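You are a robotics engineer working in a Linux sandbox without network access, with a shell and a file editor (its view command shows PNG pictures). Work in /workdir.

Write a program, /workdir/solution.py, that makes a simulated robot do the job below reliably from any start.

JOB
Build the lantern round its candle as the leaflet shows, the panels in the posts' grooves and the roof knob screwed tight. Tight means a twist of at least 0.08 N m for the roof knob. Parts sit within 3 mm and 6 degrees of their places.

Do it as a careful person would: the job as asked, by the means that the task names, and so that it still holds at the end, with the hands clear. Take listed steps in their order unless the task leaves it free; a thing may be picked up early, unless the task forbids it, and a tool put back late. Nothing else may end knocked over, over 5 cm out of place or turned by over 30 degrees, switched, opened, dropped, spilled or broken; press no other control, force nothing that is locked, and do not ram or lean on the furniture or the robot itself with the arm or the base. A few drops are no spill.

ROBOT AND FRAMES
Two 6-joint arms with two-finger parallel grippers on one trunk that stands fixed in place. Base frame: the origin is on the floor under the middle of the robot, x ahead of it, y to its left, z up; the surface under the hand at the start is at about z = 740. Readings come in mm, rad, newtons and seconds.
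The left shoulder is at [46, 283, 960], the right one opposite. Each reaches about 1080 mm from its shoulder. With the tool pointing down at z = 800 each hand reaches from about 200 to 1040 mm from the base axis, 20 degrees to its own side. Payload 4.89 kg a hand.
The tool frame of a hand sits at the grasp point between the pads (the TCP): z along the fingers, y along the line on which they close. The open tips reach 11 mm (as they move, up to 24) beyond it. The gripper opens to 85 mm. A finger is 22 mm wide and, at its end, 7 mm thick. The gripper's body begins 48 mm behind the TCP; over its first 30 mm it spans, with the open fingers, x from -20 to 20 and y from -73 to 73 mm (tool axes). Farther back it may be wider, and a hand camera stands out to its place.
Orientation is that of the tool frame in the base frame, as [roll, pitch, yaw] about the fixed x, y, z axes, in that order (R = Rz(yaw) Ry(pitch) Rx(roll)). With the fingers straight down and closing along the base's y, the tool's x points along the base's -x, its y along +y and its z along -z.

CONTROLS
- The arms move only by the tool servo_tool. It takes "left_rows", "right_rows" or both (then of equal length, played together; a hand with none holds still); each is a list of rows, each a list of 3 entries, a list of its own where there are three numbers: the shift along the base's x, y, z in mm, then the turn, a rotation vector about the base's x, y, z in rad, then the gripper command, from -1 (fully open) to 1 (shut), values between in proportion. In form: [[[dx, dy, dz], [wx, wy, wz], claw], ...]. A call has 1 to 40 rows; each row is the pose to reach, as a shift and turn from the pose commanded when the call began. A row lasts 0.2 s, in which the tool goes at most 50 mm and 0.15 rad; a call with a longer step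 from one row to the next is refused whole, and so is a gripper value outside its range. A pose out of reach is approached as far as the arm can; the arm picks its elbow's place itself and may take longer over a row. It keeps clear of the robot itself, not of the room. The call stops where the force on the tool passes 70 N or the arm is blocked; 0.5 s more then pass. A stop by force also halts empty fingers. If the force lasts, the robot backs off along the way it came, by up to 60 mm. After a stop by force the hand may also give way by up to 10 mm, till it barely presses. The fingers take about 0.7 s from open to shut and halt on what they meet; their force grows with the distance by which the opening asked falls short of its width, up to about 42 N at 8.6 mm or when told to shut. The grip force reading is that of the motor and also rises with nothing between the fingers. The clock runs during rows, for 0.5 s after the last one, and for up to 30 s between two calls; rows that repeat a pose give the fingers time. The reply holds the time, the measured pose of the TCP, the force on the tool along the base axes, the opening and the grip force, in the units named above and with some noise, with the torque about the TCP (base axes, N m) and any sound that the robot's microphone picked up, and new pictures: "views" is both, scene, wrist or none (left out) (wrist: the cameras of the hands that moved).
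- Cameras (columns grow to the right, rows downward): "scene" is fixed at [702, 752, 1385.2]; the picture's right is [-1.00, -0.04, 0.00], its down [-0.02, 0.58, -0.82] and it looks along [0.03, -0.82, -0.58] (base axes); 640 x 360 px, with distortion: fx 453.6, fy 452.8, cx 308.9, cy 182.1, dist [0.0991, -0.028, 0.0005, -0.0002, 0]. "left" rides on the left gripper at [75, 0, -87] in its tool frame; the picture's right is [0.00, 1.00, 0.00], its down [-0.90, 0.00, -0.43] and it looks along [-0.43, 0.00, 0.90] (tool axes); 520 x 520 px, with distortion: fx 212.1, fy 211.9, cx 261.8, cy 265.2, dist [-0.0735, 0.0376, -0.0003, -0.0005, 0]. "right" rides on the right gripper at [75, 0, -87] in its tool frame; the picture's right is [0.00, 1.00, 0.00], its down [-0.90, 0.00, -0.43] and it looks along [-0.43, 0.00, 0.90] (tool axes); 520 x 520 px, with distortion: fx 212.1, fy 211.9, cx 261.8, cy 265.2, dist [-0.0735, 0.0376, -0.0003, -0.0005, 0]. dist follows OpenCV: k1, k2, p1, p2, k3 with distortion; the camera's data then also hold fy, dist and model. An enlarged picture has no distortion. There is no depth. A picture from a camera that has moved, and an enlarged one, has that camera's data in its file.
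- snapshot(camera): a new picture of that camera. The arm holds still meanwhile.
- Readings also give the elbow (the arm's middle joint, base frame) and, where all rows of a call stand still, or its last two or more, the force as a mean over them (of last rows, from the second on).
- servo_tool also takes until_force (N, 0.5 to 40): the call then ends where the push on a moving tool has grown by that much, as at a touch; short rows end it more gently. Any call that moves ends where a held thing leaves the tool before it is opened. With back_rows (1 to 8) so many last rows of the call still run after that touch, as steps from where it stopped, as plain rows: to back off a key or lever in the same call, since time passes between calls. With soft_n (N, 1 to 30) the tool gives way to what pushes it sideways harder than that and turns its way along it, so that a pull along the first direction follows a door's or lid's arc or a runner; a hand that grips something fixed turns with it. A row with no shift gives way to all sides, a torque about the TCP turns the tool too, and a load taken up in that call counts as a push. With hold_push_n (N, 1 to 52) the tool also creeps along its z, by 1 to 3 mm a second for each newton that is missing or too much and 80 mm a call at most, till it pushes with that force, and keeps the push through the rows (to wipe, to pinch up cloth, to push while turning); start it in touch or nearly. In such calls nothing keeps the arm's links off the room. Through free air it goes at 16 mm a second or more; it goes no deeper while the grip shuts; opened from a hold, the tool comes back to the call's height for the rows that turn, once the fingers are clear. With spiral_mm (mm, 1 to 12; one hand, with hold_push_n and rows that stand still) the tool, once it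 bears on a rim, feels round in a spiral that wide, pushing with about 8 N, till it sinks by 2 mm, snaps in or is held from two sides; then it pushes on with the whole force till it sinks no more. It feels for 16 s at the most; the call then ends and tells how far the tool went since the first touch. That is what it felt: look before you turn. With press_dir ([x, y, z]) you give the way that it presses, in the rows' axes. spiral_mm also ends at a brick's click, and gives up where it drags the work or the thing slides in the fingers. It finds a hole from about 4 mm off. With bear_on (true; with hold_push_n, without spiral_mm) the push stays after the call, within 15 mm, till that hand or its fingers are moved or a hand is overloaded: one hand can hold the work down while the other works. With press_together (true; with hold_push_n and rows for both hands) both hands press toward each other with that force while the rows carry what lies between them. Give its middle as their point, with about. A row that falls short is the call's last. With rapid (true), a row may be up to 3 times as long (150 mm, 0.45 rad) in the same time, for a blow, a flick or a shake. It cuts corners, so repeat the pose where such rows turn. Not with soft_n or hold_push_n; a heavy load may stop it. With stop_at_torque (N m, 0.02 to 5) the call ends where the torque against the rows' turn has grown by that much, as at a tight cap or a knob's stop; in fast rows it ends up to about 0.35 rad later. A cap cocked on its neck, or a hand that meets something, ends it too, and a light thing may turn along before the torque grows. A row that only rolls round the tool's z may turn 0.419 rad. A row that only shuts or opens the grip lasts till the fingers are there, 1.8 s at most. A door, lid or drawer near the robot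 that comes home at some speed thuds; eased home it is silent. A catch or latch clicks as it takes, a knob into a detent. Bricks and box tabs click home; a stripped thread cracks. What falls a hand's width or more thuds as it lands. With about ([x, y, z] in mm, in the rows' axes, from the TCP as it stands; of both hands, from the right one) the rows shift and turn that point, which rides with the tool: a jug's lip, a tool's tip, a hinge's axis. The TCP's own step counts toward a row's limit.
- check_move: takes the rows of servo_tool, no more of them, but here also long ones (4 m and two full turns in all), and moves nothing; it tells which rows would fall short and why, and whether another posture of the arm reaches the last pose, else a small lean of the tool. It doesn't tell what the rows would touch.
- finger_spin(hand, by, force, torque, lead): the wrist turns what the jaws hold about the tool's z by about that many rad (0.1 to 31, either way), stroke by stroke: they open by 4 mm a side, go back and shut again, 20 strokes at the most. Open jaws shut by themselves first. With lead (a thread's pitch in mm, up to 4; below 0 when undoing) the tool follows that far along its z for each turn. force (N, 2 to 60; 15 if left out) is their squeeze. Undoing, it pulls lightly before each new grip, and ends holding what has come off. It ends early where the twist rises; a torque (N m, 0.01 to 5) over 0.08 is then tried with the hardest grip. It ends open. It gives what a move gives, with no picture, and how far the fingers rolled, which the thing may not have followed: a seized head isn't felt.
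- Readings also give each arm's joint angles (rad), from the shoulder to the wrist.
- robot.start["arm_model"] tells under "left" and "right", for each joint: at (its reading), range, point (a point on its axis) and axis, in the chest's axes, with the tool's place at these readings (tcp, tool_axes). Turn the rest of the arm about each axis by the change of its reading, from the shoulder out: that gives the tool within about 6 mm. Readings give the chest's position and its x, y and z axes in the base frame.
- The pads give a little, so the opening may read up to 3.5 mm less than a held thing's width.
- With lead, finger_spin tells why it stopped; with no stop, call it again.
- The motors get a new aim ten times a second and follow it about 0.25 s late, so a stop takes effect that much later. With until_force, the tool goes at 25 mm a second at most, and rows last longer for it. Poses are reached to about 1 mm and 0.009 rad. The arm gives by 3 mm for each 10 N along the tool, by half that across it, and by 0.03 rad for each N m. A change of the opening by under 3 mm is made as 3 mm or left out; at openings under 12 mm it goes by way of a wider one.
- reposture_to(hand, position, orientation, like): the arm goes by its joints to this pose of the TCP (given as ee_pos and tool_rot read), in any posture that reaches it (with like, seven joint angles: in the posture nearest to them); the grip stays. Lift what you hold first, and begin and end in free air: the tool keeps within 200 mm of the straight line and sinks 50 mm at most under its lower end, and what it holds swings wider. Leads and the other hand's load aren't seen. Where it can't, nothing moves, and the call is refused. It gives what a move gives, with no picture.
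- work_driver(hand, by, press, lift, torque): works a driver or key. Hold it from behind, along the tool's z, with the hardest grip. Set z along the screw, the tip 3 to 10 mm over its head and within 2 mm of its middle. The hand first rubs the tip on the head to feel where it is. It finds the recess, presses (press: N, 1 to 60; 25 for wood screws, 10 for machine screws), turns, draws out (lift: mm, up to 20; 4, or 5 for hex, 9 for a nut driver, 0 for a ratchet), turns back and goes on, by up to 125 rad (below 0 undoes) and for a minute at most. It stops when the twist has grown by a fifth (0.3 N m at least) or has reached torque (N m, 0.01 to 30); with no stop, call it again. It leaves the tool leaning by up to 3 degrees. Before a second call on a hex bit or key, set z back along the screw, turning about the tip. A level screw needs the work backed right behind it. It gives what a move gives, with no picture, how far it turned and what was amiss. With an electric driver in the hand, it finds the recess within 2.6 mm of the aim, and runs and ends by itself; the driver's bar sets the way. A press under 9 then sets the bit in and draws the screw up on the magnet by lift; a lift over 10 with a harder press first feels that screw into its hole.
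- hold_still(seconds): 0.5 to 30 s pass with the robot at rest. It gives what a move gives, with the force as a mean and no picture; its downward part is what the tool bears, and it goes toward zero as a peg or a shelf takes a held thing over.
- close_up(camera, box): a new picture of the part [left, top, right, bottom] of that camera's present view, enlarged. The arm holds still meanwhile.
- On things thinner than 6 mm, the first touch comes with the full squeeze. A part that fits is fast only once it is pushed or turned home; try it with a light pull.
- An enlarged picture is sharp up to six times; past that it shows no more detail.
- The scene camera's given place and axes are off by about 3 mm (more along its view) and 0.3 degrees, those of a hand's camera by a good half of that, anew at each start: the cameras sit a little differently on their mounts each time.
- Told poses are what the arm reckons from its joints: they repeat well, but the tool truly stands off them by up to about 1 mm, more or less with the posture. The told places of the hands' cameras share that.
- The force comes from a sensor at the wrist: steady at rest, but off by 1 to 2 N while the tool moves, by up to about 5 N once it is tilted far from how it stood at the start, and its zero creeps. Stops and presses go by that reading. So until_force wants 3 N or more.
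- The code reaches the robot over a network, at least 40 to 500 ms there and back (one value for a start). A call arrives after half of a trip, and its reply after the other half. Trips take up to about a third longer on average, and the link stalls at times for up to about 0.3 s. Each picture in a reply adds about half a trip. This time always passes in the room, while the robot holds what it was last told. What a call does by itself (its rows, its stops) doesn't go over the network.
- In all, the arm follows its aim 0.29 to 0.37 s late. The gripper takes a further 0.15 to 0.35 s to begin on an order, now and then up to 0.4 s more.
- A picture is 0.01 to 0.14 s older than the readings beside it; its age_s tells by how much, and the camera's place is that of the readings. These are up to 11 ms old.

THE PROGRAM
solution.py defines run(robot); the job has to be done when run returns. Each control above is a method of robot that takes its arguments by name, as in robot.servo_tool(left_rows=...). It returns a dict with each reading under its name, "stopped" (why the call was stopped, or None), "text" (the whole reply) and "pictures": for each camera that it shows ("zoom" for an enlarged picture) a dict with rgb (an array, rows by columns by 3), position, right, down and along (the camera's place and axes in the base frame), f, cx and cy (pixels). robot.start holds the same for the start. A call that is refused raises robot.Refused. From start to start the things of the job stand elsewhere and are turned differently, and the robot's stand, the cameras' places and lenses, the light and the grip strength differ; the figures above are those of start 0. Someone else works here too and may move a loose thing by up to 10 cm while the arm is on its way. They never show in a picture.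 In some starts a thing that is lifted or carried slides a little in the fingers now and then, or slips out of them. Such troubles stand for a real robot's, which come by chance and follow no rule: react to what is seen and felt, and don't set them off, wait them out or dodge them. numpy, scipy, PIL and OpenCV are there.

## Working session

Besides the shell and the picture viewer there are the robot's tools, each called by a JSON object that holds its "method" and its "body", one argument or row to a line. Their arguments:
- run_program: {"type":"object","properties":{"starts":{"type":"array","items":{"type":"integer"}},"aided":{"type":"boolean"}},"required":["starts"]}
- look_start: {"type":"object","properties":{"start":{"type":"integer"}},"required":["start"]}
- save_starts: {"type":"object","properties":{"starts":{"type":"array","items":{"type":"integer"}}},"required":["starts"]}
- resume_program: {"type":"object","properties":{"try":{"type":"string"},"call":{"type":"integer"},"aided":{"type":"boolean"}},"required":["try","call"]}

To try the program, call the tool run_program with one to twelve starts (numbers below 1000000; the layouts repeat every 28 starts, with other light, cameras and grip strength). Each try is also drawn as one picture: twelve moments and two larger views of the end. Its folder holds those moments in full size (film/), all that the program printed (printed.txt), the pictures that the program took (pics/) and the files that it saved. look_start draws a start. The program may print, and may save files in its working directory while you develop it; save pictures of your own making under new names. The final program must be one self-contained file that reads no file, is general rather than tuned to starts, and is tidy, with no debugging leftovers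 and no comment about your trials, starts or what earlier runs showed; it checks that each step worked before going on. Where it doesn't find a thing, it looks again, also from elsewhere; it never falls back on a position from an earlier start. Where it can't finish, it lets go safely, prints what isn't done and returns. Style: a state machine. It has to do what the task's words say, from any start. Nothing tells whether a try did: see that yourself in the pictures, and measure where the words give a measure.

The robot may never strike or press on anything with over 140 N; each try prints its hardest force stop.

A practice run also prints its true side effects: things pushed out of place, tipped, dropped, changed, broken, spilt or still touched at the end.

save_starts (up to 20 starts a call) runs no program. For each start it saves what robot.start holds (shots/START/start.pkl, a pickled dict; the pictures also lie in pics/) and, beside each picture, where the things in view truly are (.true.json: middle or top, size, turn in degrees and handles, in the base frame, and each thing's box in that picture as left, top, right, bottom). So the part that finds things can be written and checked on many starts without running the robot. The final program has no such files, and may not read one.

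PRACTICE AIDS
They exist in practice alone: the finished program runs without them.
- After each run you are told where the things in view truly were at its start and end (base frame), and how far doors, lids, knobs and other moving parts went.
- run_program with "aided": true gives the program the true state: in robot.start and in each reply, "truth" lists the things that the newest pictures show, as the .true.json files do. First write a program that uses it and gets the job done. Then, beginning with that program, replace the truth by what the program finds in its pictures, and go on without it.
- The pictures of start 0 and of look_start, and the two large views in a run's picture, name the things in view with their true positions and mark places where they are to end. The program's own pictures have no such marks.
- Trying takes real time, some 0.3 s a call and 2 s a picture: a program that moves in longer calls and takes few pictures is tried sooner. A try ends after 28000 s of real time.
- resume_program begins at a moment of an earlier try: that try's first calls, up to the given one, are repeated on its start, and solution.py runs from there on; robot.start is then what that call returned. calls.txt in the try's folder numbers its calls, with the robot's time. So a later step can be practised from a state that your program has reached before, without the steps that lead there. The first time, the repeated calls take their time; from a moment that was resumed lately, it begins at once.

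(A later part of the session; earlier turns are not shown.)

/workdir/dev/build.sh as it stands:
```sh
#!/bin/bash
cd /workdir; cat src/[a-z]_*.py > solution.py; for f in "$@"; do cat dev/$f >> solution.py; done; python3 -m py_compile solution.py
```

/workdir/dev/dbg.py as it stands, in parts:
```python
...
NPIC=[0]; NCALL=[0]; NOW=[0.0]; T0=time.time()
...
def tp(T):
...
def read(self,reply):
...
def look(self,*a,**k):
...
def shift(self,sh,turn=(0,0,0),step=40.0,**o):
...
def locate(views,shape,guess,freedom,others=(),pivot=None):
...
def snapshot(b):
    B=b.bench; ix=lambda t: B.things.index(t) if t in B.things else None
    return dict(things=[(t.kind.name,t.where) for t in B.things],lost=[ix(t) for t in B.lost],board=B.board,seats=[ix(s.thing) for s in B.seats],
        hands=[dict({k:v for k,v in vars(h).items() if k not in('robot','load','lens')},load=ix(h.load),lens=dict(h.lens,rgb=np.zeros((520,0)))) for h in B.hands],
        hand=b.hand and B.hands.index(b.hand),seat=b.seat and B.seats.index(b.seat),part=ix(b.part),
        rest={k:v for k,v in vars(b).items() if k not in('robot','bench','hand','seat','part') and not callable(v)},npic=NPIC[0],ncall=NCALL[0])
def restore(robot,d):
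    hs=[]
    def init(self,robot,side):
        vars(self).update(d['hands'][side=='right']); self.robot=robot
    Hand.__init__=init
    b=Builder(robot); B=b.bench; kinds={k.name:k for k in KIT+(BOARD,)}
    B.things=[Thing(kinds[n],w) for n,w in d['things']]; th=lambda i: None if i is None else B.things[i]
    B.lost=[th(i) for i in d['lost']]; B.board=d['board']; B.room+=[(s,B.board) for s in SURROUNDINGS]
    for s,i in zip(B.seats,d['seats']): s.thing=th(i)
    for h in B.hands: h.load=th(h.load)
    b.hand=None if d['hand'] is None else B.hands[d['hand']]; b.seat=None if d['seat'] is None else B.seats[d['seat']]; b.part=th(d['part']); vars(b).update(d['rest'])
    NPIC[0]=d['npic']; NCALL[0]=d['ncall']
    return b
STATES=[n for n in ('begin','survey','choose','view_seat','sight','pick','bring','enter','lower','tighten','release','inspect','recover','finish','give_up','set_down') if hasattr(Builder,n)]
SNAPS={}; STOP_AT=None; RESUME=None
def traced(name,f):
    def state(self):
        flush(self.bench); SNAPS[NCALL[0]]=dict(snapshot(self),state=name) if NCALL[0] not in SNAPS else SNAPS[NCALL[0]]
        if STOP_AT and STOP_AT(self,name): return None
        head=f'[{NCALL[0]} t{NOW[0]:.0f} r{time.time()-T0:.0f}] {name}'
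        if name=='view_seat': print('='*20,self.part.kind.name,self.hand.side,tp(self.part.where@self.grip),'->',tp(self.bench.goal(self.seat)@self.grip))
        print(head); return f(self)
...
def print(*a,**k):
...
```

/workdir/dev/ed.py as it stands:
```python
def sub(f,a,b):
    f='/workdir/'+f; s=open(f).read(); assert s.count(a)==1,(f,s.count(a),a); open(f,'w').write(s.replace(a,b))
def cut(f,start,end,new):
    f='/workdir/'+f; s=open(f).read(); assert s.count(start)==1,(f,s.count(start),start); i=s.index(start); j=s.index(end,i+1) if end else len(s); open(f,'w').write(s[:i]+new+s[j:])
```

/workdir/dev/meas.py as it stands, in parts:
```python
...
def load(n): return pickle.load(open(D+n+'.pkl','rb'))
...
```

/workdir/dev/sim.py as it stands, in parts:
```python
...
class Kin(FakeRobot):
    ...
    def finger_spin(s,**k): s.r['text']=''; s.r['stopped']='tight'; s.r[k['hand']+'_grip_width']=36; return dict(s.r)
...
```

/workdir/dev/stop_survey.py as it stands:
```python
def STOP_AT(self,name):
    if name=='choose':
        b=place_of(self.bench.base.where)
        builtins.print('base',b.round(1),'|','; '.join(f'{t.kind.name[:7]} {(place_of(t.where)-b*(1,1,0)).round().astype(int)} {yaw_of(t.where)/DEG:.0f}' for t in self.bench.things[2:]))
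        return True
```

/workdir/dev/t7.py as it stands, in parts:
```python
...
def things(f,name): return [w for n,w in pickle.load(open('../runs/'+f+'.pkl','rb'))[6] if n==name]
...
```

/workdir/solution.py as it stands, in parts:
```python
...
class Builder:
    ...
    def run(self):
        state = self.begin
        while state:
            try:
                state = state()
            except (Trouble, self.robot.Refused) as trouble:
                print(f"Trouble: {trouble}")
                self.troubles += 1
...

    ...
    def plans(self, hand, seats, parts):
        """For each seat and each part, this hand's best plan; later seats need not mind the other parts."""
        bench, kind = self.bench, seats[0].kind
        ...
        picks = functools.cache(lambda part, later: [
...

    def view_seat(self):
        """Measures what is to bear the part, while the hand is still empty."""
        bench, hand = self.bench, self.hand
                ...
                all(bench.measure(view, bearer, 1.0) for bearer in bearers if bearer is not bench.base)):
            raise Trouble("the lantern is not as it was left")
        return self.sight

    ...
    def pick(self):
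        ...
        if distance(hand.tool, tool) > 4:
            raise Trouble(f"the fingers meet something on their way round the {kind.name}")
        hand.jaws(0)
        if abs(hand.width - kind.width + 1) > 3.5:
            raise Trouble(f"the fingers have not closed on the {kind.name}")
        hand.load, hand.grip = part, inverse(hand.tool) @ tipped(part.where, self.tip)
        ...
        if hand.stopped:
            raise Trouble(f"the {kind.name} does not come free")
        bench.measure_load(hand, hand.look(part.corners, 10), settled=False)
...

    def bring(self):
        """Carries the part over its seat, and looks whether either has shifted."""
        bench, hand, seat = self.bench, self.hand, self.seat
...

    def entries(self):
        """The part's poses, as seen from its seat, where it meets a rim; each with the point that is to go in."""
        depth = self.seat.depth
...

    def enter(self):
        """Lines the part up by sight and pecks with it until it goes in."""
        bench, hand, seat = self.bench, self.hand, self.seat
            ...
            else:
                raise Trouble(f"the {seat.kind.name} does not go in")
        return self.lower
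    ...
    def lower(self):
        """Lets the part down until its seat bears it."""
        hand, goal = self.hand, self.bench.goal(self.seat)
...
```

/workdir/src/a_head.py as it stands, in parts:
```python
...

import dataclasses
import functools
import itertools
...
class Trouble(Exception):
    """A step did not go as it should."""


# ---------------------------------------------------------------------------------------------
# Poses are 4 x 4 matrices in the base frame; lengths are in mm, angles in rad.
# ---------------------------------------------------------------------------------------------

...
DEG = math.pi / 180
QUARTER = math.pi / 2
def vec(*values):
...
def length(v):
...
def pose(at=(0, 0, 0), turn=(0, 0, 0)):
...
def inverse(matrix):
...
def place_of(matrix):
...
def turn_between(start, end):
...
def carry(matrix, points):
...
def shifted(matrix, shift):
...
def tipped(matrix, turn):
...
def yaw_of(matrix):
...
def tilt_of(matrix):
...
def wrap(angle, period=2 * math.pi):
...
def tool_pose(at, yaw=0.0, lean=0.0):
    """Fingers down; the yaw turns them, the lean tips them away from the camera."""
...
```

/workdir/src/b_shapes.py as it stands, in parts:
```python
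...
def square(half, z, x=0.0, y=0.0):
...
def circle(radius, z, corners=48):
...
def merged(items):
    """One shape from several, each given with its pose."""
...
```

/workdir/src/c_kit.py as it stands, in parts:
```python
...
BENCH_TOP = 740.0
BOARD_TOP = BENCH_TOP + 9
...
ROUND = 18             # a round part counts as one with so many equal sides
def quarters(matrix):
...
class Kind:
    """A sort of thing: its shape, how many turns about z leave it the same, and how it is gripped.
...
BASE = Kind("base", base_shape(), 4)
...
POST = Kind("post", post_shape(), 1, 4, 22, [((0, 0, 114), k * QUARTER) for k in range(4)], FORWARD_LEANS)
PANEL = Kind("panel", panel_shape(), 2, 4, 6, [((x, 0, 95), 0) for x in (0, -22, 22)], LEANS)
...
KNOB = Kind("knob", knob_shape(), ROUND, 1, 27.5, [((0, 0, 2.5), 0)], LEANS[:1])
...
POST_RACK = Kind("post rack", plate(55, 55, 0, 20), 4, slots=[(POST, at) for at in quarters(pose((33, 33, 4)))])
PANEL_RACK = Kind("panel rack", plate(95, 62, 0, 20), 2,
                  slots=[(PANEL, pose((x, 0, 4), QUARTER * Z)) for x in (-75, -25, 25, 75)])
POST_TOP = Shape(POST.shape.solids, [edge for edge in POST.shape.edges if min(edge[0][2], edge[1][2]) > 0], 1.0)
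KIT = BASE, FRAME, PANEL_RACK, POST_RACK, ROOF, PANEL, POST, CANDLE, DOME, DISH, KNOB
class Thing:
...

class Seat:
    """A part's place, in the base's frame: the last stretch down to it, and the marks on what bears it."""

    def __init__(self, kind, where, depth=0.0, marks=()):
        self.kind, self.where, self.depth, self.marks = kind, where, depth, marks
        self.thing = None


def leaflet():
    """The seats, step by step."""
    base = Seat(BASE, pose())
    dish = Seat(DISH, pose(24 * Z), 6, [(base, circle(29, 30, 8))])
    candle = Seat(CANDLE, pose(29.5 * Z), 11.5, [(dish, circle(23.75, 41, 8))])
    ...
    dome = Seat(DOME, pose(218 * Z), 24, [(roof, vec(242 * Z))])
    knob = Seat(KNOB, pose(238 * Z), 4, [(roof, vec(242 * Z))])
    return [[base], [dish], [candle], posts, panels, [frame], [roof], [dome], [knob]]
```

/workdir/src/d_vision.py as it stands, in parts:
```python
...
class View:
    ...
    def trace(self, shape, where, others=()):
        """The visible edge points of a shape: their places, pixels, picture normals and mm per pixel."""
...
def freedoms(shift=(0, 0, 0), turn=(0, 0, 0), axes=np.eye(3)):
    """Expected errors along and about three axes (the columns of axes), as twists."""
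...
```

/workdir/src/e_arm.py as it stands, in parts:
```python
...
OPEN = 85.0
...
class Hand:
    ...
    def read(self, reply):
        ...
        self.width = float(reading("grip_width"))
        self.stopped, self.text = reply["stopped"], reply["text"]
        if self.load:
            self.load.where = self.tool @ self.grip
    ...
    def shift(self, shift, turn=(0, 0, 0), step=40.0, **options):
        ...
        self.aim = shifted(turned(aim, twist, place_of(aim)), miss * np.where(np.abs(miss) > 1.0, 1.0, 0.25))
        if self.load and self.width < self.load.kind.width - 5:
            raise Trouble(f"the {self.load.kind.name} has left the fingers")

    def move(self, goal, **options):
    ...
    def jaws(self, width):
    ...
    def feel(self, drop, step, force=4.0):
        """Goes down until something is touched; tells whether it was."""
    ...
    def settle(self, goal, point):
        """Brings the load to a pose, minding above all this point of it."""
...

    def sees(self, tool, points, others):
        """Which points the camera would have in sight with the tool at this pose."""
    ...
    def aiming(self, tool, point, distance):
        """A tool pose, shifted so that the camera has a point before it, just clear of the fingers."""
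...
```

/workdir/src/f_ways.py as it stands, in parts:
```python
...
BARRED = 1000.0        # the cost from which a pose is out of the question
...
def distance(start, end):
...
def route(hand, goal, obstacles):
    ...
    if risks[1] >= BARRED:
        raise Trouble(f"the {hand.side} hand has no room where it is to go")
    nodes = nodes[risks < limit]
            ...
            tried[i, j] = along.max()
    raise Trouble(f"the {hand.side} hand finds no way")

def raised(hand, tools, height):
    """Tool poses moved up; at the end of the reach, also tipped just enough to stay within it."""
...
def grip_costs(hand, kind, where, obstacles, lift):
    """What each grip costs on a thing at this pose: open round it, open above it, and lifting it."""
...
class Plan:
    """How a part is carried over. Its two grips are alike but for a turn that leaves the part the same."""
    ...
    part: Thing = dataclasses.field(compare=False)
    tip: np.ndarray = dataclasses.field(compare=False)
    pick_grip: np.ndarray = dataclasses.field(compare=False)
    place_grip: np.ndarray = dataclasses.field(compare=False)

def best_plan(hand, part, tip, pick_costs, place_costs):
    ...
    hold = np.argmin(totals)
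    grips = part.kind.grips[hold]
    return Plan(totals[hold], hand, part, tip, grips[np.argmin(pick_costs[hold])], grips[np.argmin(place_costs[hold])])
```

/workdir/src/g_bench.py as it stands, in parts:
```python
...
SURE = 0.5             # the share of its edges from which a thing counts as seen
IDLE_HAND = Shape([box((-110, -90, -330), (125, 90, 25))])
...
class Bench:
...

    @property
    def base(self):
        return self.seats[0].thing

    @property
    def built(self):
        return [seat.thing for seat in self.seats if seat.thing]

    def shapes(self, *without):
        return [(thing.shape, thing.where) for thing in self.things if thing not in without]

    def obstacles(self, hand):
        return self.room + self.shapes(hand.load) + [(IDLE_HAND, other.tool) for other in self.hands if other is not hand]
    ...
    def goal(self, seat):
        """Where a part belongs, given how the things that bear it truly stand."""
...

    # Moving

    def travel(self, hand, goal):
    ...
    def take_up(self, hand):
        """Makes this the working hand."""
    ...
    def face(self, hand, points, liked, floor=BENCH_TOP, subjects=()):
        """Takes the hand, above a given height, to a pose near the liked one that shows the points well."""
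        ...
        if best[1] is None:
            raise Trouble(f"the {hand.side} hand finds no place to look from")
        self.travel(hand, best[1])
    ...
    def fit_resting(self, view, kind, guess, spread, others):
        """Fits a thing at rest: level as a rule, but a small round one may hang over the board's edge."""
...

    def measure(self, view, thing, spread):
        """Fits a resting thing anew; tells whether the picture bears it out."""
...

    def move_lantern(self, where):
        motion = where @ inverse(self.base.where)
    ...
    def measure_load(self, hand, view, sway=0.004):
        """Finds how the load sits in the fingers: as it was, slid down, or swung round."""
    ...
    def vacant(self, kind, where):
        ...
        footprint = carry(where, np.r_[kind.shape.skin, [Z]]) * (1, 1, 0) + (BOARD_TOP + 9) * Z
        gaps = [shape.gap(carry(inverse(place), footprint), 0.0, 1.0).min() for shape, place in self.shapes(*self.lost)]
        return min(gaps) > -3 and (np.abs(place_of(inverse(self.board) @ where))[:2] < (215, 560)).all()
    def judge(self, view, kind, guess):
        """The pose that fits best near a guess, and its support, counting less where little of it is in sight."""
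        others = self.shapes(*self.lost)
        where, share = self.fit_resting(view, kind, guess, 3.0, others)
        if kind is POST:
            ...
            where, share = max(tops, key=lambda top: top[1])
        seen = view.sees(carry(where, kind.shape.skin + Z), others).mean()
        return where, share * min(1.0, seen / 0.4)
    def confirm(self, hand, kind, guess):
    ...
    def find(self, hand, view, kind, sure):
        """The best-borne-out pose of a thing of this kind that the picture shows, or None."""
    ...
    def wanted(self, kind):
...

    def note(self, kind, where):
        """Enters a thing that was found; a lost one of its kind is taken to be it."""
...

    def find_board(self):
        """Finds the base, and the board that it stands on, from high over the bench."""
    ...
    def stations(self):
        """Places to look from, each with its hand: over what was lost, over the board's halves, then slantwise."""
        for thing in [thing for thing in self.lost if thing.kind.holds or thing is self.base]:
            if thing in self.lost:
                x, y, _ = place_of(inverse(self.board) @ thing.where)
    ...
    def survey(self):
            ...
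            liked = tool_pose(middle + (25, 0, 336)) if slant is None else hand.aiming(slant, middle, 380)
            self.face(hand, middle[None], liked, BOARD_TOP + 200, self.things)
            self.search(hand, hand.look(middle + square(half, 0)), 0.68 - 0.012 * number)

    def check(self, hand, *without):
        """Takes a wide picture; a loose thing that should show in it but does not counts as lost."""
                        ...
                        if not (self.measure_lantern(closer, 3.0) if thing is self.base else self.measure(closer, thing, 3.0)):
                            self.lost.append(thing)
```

```bash
cd /workdir/dev; cp -r ../src ../old/src_0900; python3 - <<'E'
from ed import *
sub('src/a_head.py','import dataclasses\n','import collections\nimport contextlib\nimport dataclasses\n')
sub('src/a_head.py','''    """A step did not go as it should."""
''','''    """A step did not go as it should."""


class NoWay(Trouble):
    """A hand cannot get where it is to go; nothing has moved."""
''')
sub('src/f_ways.py','raise Trouble(f"the {hand.side} hand has no room','raise NoWay(f"the {hand.side} hand has no room')
sub('src/f_ways.py','raise Trouble(f"the {hand.side} hand finds no way','raise NoWay(f"the {hand.side} hand finds no way')
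sub('src/g_bench.py','raise Trouble(f"the {hand.side} hand finds no place','raise NoWay(f"the {hand.side} hand finds no place')
sub('src/f_ways.py','''    tip: np.ndarray = dataclasses.field(compare=False)
''','''    tip: np.ndarray = dataclasses.field(compare=False)
    hold: int = dataclasses.field(compare=False)
''')
sub('src/f_ways.py','''    grips = part.kind.grips[hold]
    return Plan(totals[hold], hand, part, tip, grips[np.argmin(pick_costs[hold])], grips[np.argmin(place_costs[hold])])''',
'''    pick_grip, place_grip = (part.kind.grips[hold, np.argmin(costs[hold])] for costs in (pick_costs, place_costs))
    return Plan(totals[hold], hand, part, tip, hold, pick_grip, place_grip)''')
# kit
cut('src/c_kit.py','class Seat:','def leaflet','''class Seat:
    """A part's place, in the base's frame, with the marks on the things that bear it.

    The part goes in from depth mm above that place, and is then screwed on by thread mm more.
    """

    def __init__(self, kind, where, depth=0.0, marks=(), thread=0.0):
        self.kind, self.where, self.depth, self.marks, self.thread = kind, where, depth, marks, thread
        self.thing = None


''')
sub('src/c_kit.py','knob = Seat(KNOB, pose(238 * Z), 4, [(roof, vec(242 * Z))])','knob = Seat(KNOB, pose(238 * Z), 4, [(roof, vec(242 * Z))], 6)')
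# arm
sub('src/e_arm.py','''        if self.load and self.width < self.load.kind.width - 5:
            raise Trouble(f"the {self.load.kind.name} has left the fingers")
''','''        if self.load and (self.width < self.load.kind.width - 5 or "left the tool" in str(self.stopped)):
            name, self.load = self.load.kind.name, None
            raise Trouble(f"the {name} has left the fingers")
''')
sub('src/e_arm.py','''        self.stopped, self.text = reply["stopped"], reply["text"]
''','''        self.stopped = reply["stopped"]
''')
sub('src/e_arm.py','''    def sees(self, tool, points, others):''','''    def spin(self, angle, torque):
        """Screws on what is between the fingers; tells whether the torque was reached."""
        reply = self.robot.finger_spin(hand=self.side, by=angle, force=20, torque=torque, lead=math.copysign(1, angle))
        self.read(reply)
        self.aim, self.claw = self.told, 1 - 2 * self.width / OPEN
        return "torque asked for" in reply["text"]

    def sees(self, tool, points, others):''')
# bench
sub('src/g_bench.py','''    def obstacles(self, hand):''','''    @property
    def known(self):
        """The shapes of the things that are not lost."""
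        return self.shapes(*self.lost, *self.built * (self.base in self.lost))

    @property
    def lantern(self):
        """All that is built so far, as one body."""
        return Kind("lantern", merged([(part.shape, inverse(self.base.where) @ part.where) for part in self.built]), 4)

    def obstacles(self, hand):''')
sub('src/g_bench.py','''    # Moving
''','''    def home(self, seat):
        return shifted(self.goal(seat), -seat.thread * Z)

    def at_seat(self, seat, part):
        """Whether a part is in or right over a seat."""
        return length(place_of(part.where - self.goal(seat))[:2]) < 20

    def in_place(self, seat, part):
        home = self.home(seat)
        return (length(carry(part.where, part.shape.middle) - carry(home, part.shape.middle)) < 2.8 and
                length(turn_between(part.where @ part.kind.turns, home)).min() < (11 if part.kind.sides == ROUND else 5) * DEG)

    # Moving
''')
cut('src/g_bench.py','    def measure(self, view, thing, spread):','    def move_lantern','''    def fit_grooves(self, view, where, others):
        """Turns a standing post so that its grooves lie as the picture shows them."""
        tops = [locate([view], POST_TOP, where @ turn, freedoms((1, 1, 0), (0, 0, 0.03)), others)
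                for turn in quarters(pose())]
        return max(enumerate(tops), key=lambda top: top[1][1] - 0.04 * bool(top[0]))

    def measure(self, view, thing, spread):
        """Fits a resting thing anew; tells whether the picture bears it out."""
        where, share = self.fit_resting(view, thing.kind, thing.where, spread, self.shapes(thing))
        if share > SURE and thing.kind is POST and thing not in self.built:
            where = where @ pose(turn=self.fit_grooves(view, where, self.shapes(thing))[0] * QUARTER * Z)
        if share > SURE:
            thing.where = where
        return share > SURE

    def measure_lantern(self, view, spread, pivot=None):
        freedom = freedoms((spread, spread, 0), (0, 0, spread / 150))
        where, share = locate([view], self.lantern.shape, self.base.where, freedom, self.shapes(*self.built), pivot)
        if share > 0.7 * SURE:
            self.move_lantern(where)
        return share > 0.7 * SURE

''')
sub('src/g_bench.py','for shape, place in self.shapes(*self.lost)]','for shape, place in self.known]')
cut('src/g_bench.py','        others = self.shapes(*self.lost)\n','        seen = view.sees(carry(where, kind.shape.skin + Z)','''        others = self.known
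        where, share = self.fit_resting(view, kind, guess, 3.0, others)
        if kind is POST:
            where, share = self.fit_grooves(view, where, others)[1]
''')
cut('src/g_bench.py','    def note(self, kind, where):','    def find_board','''    def lose(self, thing):
        """Counts a thing as lost; a rack and the parts in it are lost together."""
        kinds = next((pair for pair in ((POST_RACK, POST), (PANEL_RACK, PANEL)) if thing.kind in pair), [thing.kind])
        spared = self.lost + self.built[1:] + [hand.load for hand in self.hands]
        self.lost += [other for other in self.things if other.kind in kinds and other not in spared]

    def note(self, kind, where):
        """Enters a thing that was found; the nearest lost one of its kind is taken to be it."""
        missing = [thing for thing in self.lost if thing.kind is kind]
        if not missing:
            self.things.append(Thing(kind, where))
            return
        thing = min(missing, key=lambda thing: length(place_of(thing.where - where)))
        self.lost.remove(thing)
        if thing is self.base:
            self.move_lantern(where)
        else:
            thing.where = where

    def search(self, hand, view, sure):
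        """Looks through a wide picture for all that is wanted: in the racks, where it last was, then anywhere."""
        for kind in filter(self.wanted, KIT):
            sought = self.lantern if kind is BASE else kind
            present = [thing for thing in self.things if thing not in self.lost]
            slots = [rack.where @ at for rack in present for inmate, at in rack.kind.slots if inmate is kind]
            slots.sort(key=lambda at: length(place_of(at - view.camera)))
            for slot in slots + [thing.where for thing in self.lost if thing.kind is kind]:
                taken = any(thing.kind is kind and length(place_of(thing.where - slot)) < 10
                            for thing in self.things if thing not in self.lost)
                if self.wanted(kind) and not taken and view.sees(carry(slot, sought.shape.skin)).mean() > 0.6:
                    where, share = self.confirm(hand, sought, slot)
                    if share > sure - 0.1:
                        self.note(kind, where)
            while self.wanted(kind) and (where := self.find(hand, view, sought, sure)) is not None:
                self.note(kind, where)

''')
sub('src/g_bench.py','''        for thing in [thing for thing in self.lost if thing.kind.holds or thing is self.base]:
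            if thing in self.lost:''','''        for thing in {thing.kind: thing for thing in self.lost}.values():
            if self.wanted(thing.kind):''')
sub('src/g_bench.py','''            self.face(hand, middle[None], liked, BOARD_TOP + 200, self.things)
            self.search(hand, hand.look(middle + square(half, 0)), 0.68 - 0.012 * number)
''','''            with contextlib.suppress(NoWay):
                self.face(hand, middle[None], liked, BOARD_TOP + 200, self.things)
                self.search(hand, hand.look(middle + square(half, 0)), 0.72 - 0.012 * number)
''')
sub('src/g_bench.py','''                            self.lost.append(thing)''','''                            self.lose(thing)''')
E
cat > ../src/h_build.py <<'E'


# ---------------------------------------------------------------------------------------------
# The state machine: each state does one step, checks it and gives the next state.
#
#   begin -> survey -> choose -> view_seat -> sight -> pick -> bring -> enter -> lower -> release
#   release -> choose, for the next part; the knob goes by tighten; the end is inspect -> park.
#   Any trouble leads to recover, and from there by put_back or release to a new survey.
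# ---------------------------------------------------------------------------------------------

HOVER = 3.0             # how high over its hole a part is lined up
PECKS = np.r_[np.zeros((2, 3)), circle(0.5, 0, 4), circle(1.0, 0, 8)[[1, 5, 3, 7, 0, 4, 2, 6]], circle(1.6, 0, 8)]
CANT = 4.5 * DEG        # a panel goes into its grooves corner by corner
RACK_PLAY = 2.2 * DEG   # how far a panel may be tipped in its rack, to bring it within reach
TIGHT = 0.13            # N m, well over what the job asks
PATIENCE = 7            # how often a state may come round before one more part is in its place


class Builder:
    def __init__(self, robot):
        self.robot, self.bench = robot, Bench(robot)
        self.hand = self.bench.hands[1]
        self.seat = self.part = self.plan = self.origin = None
        self.snags = 0                              # troubles since the part was picked up
        self.shunned = collections.Counter()        # troubles by hand, kind of part and hold
        self.tight = self.ending = False
        self.doubts = []

    def run(self):
        state, visits = self.begin, collections.Counter()
        while state:
            stage = state, len(self.bench.built)
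            visits[stage] += 1
            try:
                state = state() if visits[stage] <= PATIENCE else self.give_up
            except (Trouble, self.robot.Refused) as trouble:
                print(f"Trouble: {trouble}")
                state = None if self.ending else self.recover
        self.report()

    def begin(self):
        for hand in self.bench.hands:
            hand.shift(max(hand.home[2, 3] - hand.tool[2, 3], 0) * Z)
        self.bench.find_board()
        return self.survey

    def survey(self):
        if not self.hand.load:
            self.part = None
        self.bench.survey()
        return self.bring if self.hand.load else self.choose

    def choose(self):
        """Ticks off a part that is in its place. Then takes the farthest open seat of the leaflet's
        next step, and the part, hand and grip that suit it."""
        bench, self.part = self.bench, None
        seats = next(filter(None, ([seat for seat in step if not seat.thing] for step in bench.steps)), None)
        if seats is None:
            return self.inspect
        kind = seats[0].kind
        parts = [thing for thing in bench.things if thing.kind is kind and thing not in bench.built + bench.lost]
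        for seat, part in itertools.product(seats, parts):
            if bench.at_seat(seat, part):
                if bench.in_place(seat, part) and (self.tight or not seat.thread):
                    part.where = min(part.where @ kind.turns, key=lambda turn: distance(turn, bench.home(seat)))
                    seat.thing = part
                    return self.choose
                seats, parts = [seat], [part]
                break
        if not parts or bench.base in bench.lost:
            raise Trouble(f"the {(kind if not parts else BASE).name} is not to be found")
        seats = sorted(seats, key=lambda seat: -bench.goal(seat)[0, 3])[:len(parts)]
        plans = [min(pair) for pair in zip(*(self.plans(hand, seats, parts) for hand in bench.hands))]
        costs = np.reshape([plan.cost for plan in plans], (len(seats), -1))
        costs[1:] = np.minimum(costs[1:], BARRED)
        plan = plans[linear_sum_assignment(costs)[1][0]]
        if plan.cost >= 6 * BARRED:
            raise Trouble(f"no grip takes the {kind.name} to its place")
        bench.take_up(plan.hand)
        self.seat, self.plan, self.hand, self.part = seats[0], plan, plan.hand, plan.part
        self.part.where = self.part.where @ plan.pick_grip @ inverse(plan.place_grip)
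        return self.view_seat

    def plans(self, hand, seats, parts):
        """For each seat and each part, this hand's best plan; later seats need not mind the other parts."""
        bench, kind = self.bench, seats[0].kind
        room = bench.room + [(IDLE_HAND, other.home) for other in bench.hands if other is not hand]
        tips = [0 * Y, -RACK_PLAY * Y] if kind is PANEL else [0 * Y]
        dislikes = kind.dislikes + [20 * self.shunned[hand, kind, hold] ** 2 for hold in range(len(kind.grips))]

        @functools.cache
        def picks(part, later):
            obstacles = room + bench.shapes(*(parts if later else [part]))
            return [grip_costs(hand, kind, tipped(part.where, tip), obstacles, kind.lift) + 30 * tip.any() for tip in tips]

        for seat in seats:
            later = seat is not seats[0]
            gone = [part for part in parts if later or bench.at_seat(seat, part)]
            places = grip_costs(hand, kind, bench.goal(seat), room + bench.shapes(*gone), seat.depth + 15)
            places += dislikes[:, None] + 10 * (hand is not self.hand)
            for part in parts:
                yield min(best_plan(hand, part, tip, costs, places) for tip, costs in zip(tips, picks(part, later)))

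    def view_seat(self):
        """Measures what is to bear the part, while the hand is still empty."""
        bench, hand = self.bench, self.hand
        marks = bench.marks(self.seat) + 0.5 * Z
        middle, bearers = marks.mean(axis=0), [bearer.thing for bearer, _ in self.seat.marks]
        liked = hand.aiming(bench.goal(self.seat) @ self.plan.place_grip, middle, 190 + 0.4 * np.ptp(marks, axis=0).max())
        hand.jaws(OPEN)
        bench.face(hand, marks, liked, subjects=bearers + [self.part])
        view = hand.look(marks, 45)
        if not bench.measure_lantern(view, 3.0, middle):
            raise Trouble("the lantern is not as it was left")
        for bearer in bearers:
            if bearer is not bench.base:
                bench.measure(view, bearer, 1.0)
        return self.sight

    def sight(self):
        """Makes sure, from a safe height, that the part and the things round it are still there."""
        bench, hand, part = self.bench, self.hand, self.part
        before, corners, missing = part.where, part.corners, len(bench.lost)
        liked = hand.aiming(part.where @ self.plan.place_grip, carry(part.where, part.shape.high[2] * Z), 230)
        bench.face(hand, carry(part.where, part.shape.skin), liked, corners[:, 2].max() + 25, [part])
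        if not bench.measure(hand.look(corners, 25), part, 4.0):
            bench.lose(part)
        bench.check(hand, part)
        if len(bench.lost) > missing:
            return self.survey
        return self.pick if distance(before, part.where) < 8 else self.choose

    def pick(self):
        """Measures the part from right above, grips it and lifts it clear."""
        bench, hand, part, plan = self.bench, self.hand, self.part, self.plan
        kind, before, seated = part.kind, part.where, bench.at_seat(self.seat, part)
        hand.jaws(kind.opening)
        bench.travel(hand, raised(hand, tipped(part.where, plan.tip) @ plan.place_grip, kind.rise))
        if not bench.measure(hand.look(part.corners, 10), part, 2.1):
            bench.lose(part)
            return self.survey
        if distance(before, part.where) > 30:
            return self.choose
        self.origin, self.snags = tipped(part.where, plan.tip), 0
        tool = self.origin @ plan.place_grip
        hand.move(raised(hand, tool, kind.rise), step=10.0)
        hand.move(tool, step=4.0, until_force=8.0)
        if distance(hand.tool, tool) > 4:
            raise Trouble(f"the fingers meet something on their way round the {kind.name}")
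        if seated and self.seat.thread:
            return self.tighten
        hand.jaws(0)
        if abs(hand.width - kind.width + 1) > 3.5:
            raise Trouble(f"the fingers have not closed on the {kind.name}")
        hand.load, hand.grip = part, inverse(hand.tool) @ self.origin
        lift = self.seat.depth + 15 - min(self.height(), self.seat.depth) if seated else kind.lift
        hand.move(raised(hand, hand.aimed, lift), step=5.0, until_force=15.0)
        if hand.stopped:
            hand.load = None
            raise Trouble(f"the {kind.name} does not come free")
        bench.measure_load(hand, hand.look(part.corners, 10), 0.008)
        return self.bring

    def bring(self):
        """Carries the part over its seat, and looks whether either has shifted."""
        bench, hand, seat = self.bench, self.hand, self.seat
        bench.travel(hand, raised(hand, bench.goal(seat) @ inverse(hand.grip), seat.depth + 15))
        view = hand.look(np.r_[self.part.corners, bench.marks(seat)], 25)
        bench.measure_load(hand, view)
        if not bench.measure_lantern(view, 2.0, bench.marks(seat).mean(axis=0)):
            raise Trouble("the lantern is not as it was left")
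        return self.enter

    def entries(self):
        """The part's poses, as seen from its seat, where it meets a rim; each with the point that is to go in."""
        depth = self.seat.depth
        if self.part.kind is not PANEL:
            return [(pose(depth * Z), np.zeros(3))]
        far = -np.sign(carry(inverse(self.hand.grip), place_of(self.hand.mount))[0])
        corners = [side * 51.5 * X for side in (far, -far)]
        return [(pose(corner * 49.7 / 51.5 + depth * Z, far * CANT * Y) @ pose(-corner), corner) for corner in corners]

    def enter(self):
        """Lines the part up by sight and pecks with it until it goes in."""
        bench, hand, seat = self.bench, self.hand, self.seat
        for entry, point in self.entries():
            for offset in PECKS:
                hand.settle(shifted(bench.goal(seat) @ entry, HOVER * Z), point)
                self.look_at_seat()
                rim = shifted(bench.goal(seat) @ entry, offset)
                hand.settle(shifted(rim, HOVER * Z), point)
                hand.feel(HOVER + 6.5, 1.5)
                if carry(self.part.where, point)[2] < carry(rim, point)[2] - min(3.2, seat.depth - 1.8):
                    break
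            else:
                raise Trouble(f"the {seat.kind.name} does not go in")
        return self.lower

    def look_at_seat(self):
        bench, hand = self.bench, self.hand
        marks = bench.marks(self.seat)
        view = hand.look(np.vstack([self.part.corners] + [marks + corner for corner in square(10, 0)]), 6)
        bench.measure_load(hand, view)
        bench.measure_lantern(view, 0.7, marks.mean(axis=0))

    def height(self):
        return (self.part.where - self.bench.goal(self.seat))[2, 3]

    def lower(self):
        """Lets the part down until its seat bears it."""
        bench, hand, seat = self.bench, self.hand, self.seat
        if seat.kind is PANEL:
            hand.settle(shifted(bench.goal(seat), (seat.depth - 11) * Z), np.zeros(3))
        for force in 5.0, 7.0, 9.0, 12.0:
            if self.height() < 10 or not hand.feel(self.height() - 6, 3.5, force):
                if hand.feel(max(self.height(), 0) + 3 + 0.7 * force, 1.5, force) and self.height() < 2.2:
                    return self.tighten if seat.thread else self.release
            self.look_at_seat()
            hand.shift(np.clip(place_of(bench.goal(seat) - self.part.where), -1, 1) * (1, 1, 0) + Z)
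        if self.height() < seat.depth - 8:      # caught deep in its seat, it is let go rather than pulled at
            return self.release
        raise Trouble(f"the {seat.kind.name} does not come down on its seat")

    def tighten(self):
        """Spins the knob on until the wrist feels the torque."""
        hand, axis = self.hand, place_of(self.bench.goal(self.seat))
        hand.load, self.tight = None, False
        for _ in range(5):
            if hand.spin(20.0, TIGHT):
                self.tight = True
                return self.release
            hand.shift((axis - place_of(hand.aimed)) * (1, 1, 0))
        raise Trouble("the knob does not come tight")

    def let_go(self):
        hand, kind = self.hand, self.part.kind
        hand.load = None
        hand.jaws(kind.opening)
        hand.move(raised(hand, hand.aimed, kind.rise), step=8.0)

    def release(self):
        """Lets go, draws back and looks where the part has stayed."""
        bench, part, seat = self.bench, self.part, self.seat
        self.let_go()
        if bench.at_seat(seat, part):
            home = bench.home(seat)
            guesses = [home] + [part.where] * (4 < (part.where - home)[2, 3] < seat.depth + seat.thread)
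            view = self.hand.look(np.r_[part.corners, carry(home, part.shape.corners)], 10)
            part.where = max(guesses, key=lambda guess: bench.fit_resting(view, part.kind, guess, 1.5, bench.shapes(part))[1])
            if bench.measure(view, part, 1.5):
                return self.survey if bench.lost else self.choose
        elif part.where[2, 3] > BOARD_TOP + 6:
            part.where = pose(place_of(part.where) * (1, 1, 0) + BOARD_TOP * Z, yaw_of(part.where) * Z)
        bench.lose(part)
        return self.survey

    def recover(self):
        """Draws back, and has the lantern and a part that is no longer held looked for anew."""
        bench, hand = self.bench, self.hand
        if not bench.base:
            return self.begin
        bench.lose(bench.base)
        if not self.part:
            return self.survey
        self.shunned[hand, self.part.kind, self.plan.hold] += 1
        if not hand.load:
            return self.release
        top = max(thing.corners[:, 2].max() for thing in bench.built) + 5
        lift = np.clip(top - self.part.corners[:, 2].min(), 10, 140)
        hand.move(raised(hand, hand.aimed, lift), step=10.0, until_force=20.0)
        self.snags += 1
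        return self.survey if self.snags < 2 else self.put_back

    def put_back(self):
        """Sets the part down where it was taken from, for a new grip."""
        hand, tool = self.hand, self.origin @ inverse(self.hand.grip)
        self.bench.travel(hand, raised(hand, tool, self.part.kind.lift))
        hand.move(shifted(tool, -5 * Z), step=3.0, until_force=6.0)
        return self.release

    def give_up(self):
        """Sets down what is still held: where it was taken from, else on what is under it."""
        hand, self.ending = self.hand, True
        if hand.load:
            with contextlib.suppress(Trouble):
                self.put_back()
            hand.feel(self.part.corners[:, 2].min() - BENCH_TOP + 5, 4.0, 5.0)
            self.let_go()
        return self.park

    def inspect(self):
        """Looks the finished lantern over from two sides."""
        bench, hand, shares = self.bench, self.hand, {}
        corners = np.vstack([part.corners for part in bench.built])
        self.ending = True
        for yaw in -40 * DEG, 40 * DEG:
            with contextlib.suppress(NoWay):
                liked = hand.aiming(tool_pose(Z, yaw, 25 * DEG), carry(bench.base.where, 130 * Z), 360)
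                bench.face(hand, corners[::20], liked, subjects=bench.built)
                view = hand.look(corners, 10)
                bench.measure_lantern(view, 2.0)
                for part in bench.built:
                    if len(view.trace(part.shape, part.where, bench.shapes(part))[0]) > 25:
                        share = bench.fit_resting(view, part.kind, part.where, 1.0, bench.shapes(part))[1]
                        shares[part] = max(share, shares.get(part, 0.0))
        self.doubts = [part.kind.name for part, share in shares.items() if share < 0.7 * SURE]
        return self.park

    def park(self):
        for hand in self.bench.hands:
            self.bench.travel(hand, hand.home)

    def report(self):
        undone = [f"{seat.kind.name} not in its place" for seat in self.bench.seats if not seat.thing]
        undone += [f"{name} no longer seen in its place" for name in self.doubts]
        undone += ["roof knob not tight"] * (not self.tight)
        print("Not done: " + "; ".join(undone) if undone else "The lantern is built and its knob is tight.")


def run(robot):
    Builder(robot).run()
E
python3 - <<'E'
from ed import *
sub('dev/dbg.py',"'finish','give_up','set_down')","'park','give_up','put_back')")
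sub('dev/dbg.py',"tp(self.part.where@self.grip),'->',tp(self.bench.goal(self.seat)@self.grip))","tp(self.part.where@self.plan.place_grip),'->',tp(self.bench.goal(self.seat)@self.plan.place_grip))")
sub('dev/dbg.py',"if k not in('robot','bench','hand','seat','part') and not callable(v)},","if k not in('robot','bench','hand','seat','part','plan','shunned') and not callable(v)},plan=b.plan and (b.plan.tip,b.plan.hold,b.plan.pick_grip,b.plan.place_grip),")
sub('dev/dbg.py',"    NPIC[0]=d['npic']","    if d.get('plan'): b.plan=Plan(0,b.hand,b.part,*d['plan'])\n    NPIC[0]=d['npic']")
sub('dev/dbg.py',"hand=b.hand and B.hands.index(b.hand)","hand=B.hands.index(b.hand)")
E
cat sim.py | head -60
```

```text
from lib import *
class Kin(FakeRobot):
    def __init__(s,n):
        super().__init__(n); s.r=dict(s.start); s.calls=0; s.pics=0; s.b=None
    def servo_tool(s,until_force=None,**k):
        (key,rows),=k.items(); side=key[:-5]; s.calls+=1
        prev=np.zeros(6)
        for a,w,c in rows:
            cur=np.r_[a,w]; assert length((cur-prev)[:3])<=50 and length((cur-prev)[3:])<=.15; prev=cur
        a,w,c=rows[-1]; r=s.r; r['stopped']=None; a=vec(*a)
        h=[h for h in s.b.bench.hands if h.side==side][0]
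        if until_force and h.load and a[2]<0 and s.b.height()+a[2]<0: a[2]=-s.b.height(); r['stopped']='touch'
        r[side+'_ee_pos']=r[side+'_ee_pos']+a
        r[side+'_tool_rot']=(Rotation.from_rotvec(w)*Rotation.from_euler('xyz',r[side+'_tool_rot'])).as_euler('xyz')
        r[side+'_grip_width']=s.b.part.kind.width if c==1 else (1-c)/2*85
        return dict(r)
    def finger_spin(s,**k): s.r['text']=''; s.r['stopped']='tight'; s.r[k['hand']+'_grip_width']=36; return dict(s.r)
class V: pass
def look(self,*a,**k):
    self.robot.pics+=1; v=V(); v.tool=self.tool; v.camera=self.tool@self.mount; return v
Hand.look=look
Bench.measure=Bench.measure_lantern=lambda *a,**k:True
Bench.measure_load=Bench.check=lambda *a,**k:None
Bench.search=lambda self,hand,view,sure: setattr(self,'things',self.things+[t for t in self.truth if t not in self.things and (t.where[1,3]>self.base.where[1,3]+60)==(hand.sign>0)])
def calibrate(self,hand):
    top=self.base.where@pose(30*Z)
    for yaw,lean in (0,-15),(0,15),(-90*hand.sign,0),(80*hand.sign,-30):
        self.face(hand,carry(top,square(82,0)),hand.aiming(tool_pose(Z,yaw*DEG,lean*DEG),place_of(top),300),BOARD_TOP+160,self.built)
        if VERB: print('   cal',hand.side,tp(hand.tool))
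    hand.calibrated=True
Bench.calibrate=calibrate
def tp(T):
    y=T[:3,1]; yaw=math.atan2(-y[0],y[1]); R=pose(turn=-yaw*Z)@T
    return f'{place_of(T).round().astype(int)} yaw {yaw/DEG:.0f} lean {math.atan2(R[0,2],-R[2,2])/DEG:.0f}'
VERB=os.environ.get('V')
_route=route
def route(hand,goal,obs):
    t=time.time(); r=_route(hand,goal,obs)
    if VERB=='2': print('      route',hand.side,[(tp(a),round(float(b),1)) for a,b in r],f'{time.time()-t:.1f}s')
    return r
def simulate(n):
    r=Kin(n); b=r.b=Builder(r); bench=b.bench; T=true_things(n)
    bench.truth=T+[Thing(POST_RACK,shifted(T[1].where,(110,195,0))),Thing(PANEL_RACK,shifted(T[1].where,(70,365,0)))]
    def fb():
        h=bench.hands[1]; bench.take_up(h); bench.travel(h,tool_pose((800,-200,1085)))
        bench.board=T[0].where; bench.seats[0].thing=T[1]; bench.things+=T[:2]; bench.room+=[(s,bench.board) for s in SURROUNDINGS]; bench.take_up(h)
    bench.find_board=fb
    state=b.begin; t0=time.time(); out=[]
    while state:
        name=state.__name__
        try: state=state()
        except Trouble as e: print(n,'TROUBLE in',name,b.part and b.part.kind.name,e); break
        if name=='choose' and state==b.view_seat:
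            h=b.hand; a=b.part.where@b.grip; g=bench.goal(b.seat)@b.grip
            rk=risk(h,np.array([a,g]),bench.room+bench.shapes(b.part),b.part.kind.opening); sl=h.posture(np.array([a,g]))[0]
            out.append(f'{b.part.kind.name[:4]}:{h.side[0]}{rk.max():.0f}/{sl.min():.0f}')
            if VERB: print(b.part.kind.name,h.side,tp(a),'->',tp(g),rk,sl)
        if VERB and name in('view_seat','sight','survey'): print('   ',name,tp((b.hand or bench.hands[1]).tool))
    print(n,f'{time.time()-t0:.0f}s calls {r.calls} pics {r.pics}',' '.join(out),flush=True)
for n in sys.argv[1:]: simulate(int(n))
```

```bash
cd /workdir/dev; python3 - <<'E'
from ed import *
cut('src/g_bench.py','    def in_place(self, seat, part):','    # Moving','''    def in_place(self, seat, part):
        error = inverse(self.home(seat)) @ part.where
        twist = 0.0 if part.kind.sides == ROUND else wrap(yaw_of(error), 2 * math.pi / part.kind.sides)
        return length(place_of(error)) < 2.8 and max(abs(twist), tilt_of(error)) < 5 * DEG

''')
s=open('sim.py').read()
s=s.replace("s.r['text']=''; s.r['stopped']='tight';","s.r['text']='torque asked for'; s.r['stopped']=None;")
s=s.replace("b.grip","b.plan.place_grip")
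s=s.replace("Bench.measure_load=Bench.check=lambda *a,**k:None","Bench.measure_load=Bench.check=lambda *a,**k:None\nBench.fit_resting=lambda s,v,k,g,*a:(g,1.0)\nV.trace=lambda *a:[[]]")
s=s.replace("    print(n,f'{time.time()-t0:.0f}s calls","    b.report(); print(n,f'{time.time()-t0:.0f}s calls")
s=s.replace("import *\n","import *\nimport lib\n",1).replace("    return r\ndef simulate","    return r\nlib.route=route\ndef simulate")
open('sim.py','w').write(s)
E
(python3 sim.py 3 > /tmp/s3.txt 2>&1 &) ; python3 sim.py 7; sleep 5; cat /tmp/s3.txt
```

```text
Traceback (most recent call last):
  File "/workdir/dev/sim.py", line 64, in <module>
    for n in sys.argv[1:]: simulate(int(n))
                           ~~~~~~~~^^^^^^^^
  File "/workdir/dev/sim.py", line 55, in simulate
    try: state=state()
               ~~~~~^^
  File "<string>", line 1450, in release
TypeError: can't multiply sequence by non-int of type 'numpy.bool'Traceback (most recent call last):
  File "/workdir/dev/sim.py", line 64, in <module>
    for n in sys.argv[1:]: simulate(int(n))
                           ~~~~~~~~^^^^^^^^
  File "/workdir/dev/sim.py", line 55, in simulate
    try: state=state()
               ~~~~~^^
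  File "<string>", line 1450, in release
TypeError: can't multiply sequence by non-int of type 'numpy.bool'
```

```bash
cd /workdir/dev; python3 - <<'E'
from ed import *
sub('src/h_build.py','''            guesses = [home] + [part.where] * (4 < (part.where - home)[2, 3] < seat.depth + seat.thread)
''','''            caught = 4 < (part.where - home)[2, 3] < seat.depth + seat.thread
            guesses = [home, part.where] if caught else [home]
''')
E
(python3 sim.py 3 > /tmp/s3.txt 2>&1 &) ; python3 sim.py 7; sleep 15; cat /tmp/s3.txt; ./build.sh dbg.py stop_survey.py
```

```text
The lantern is built and its knob is tight.
7 10s calls 270 pics 106 dish:r7/32 cand:r0/102 post:r1/34 post:r0/20 post:r1/35 post:l0/22 pane:r0/28 pane:r1/29 pane:l0/56 pane:l0/35 top :l8/52 roof:r0/166 dome:r7/115 knob:r10/106
The lantern is built and its knob is tight.
3 14s calls 269 pics 106 dish:r7/18 cand:r0/80 post:l1/28 post:l1/38 post:l0/23 post:l0/86 pane:l1/36 pane:l1/72 pane:l10/2 pane:l0/49 top :l8/91 roof:r0/62 dome:r7/56 knob:r10/6
```

```bash
cd /workdir/dev; ./build.sh dbg.py
```

```text
(no output)
```

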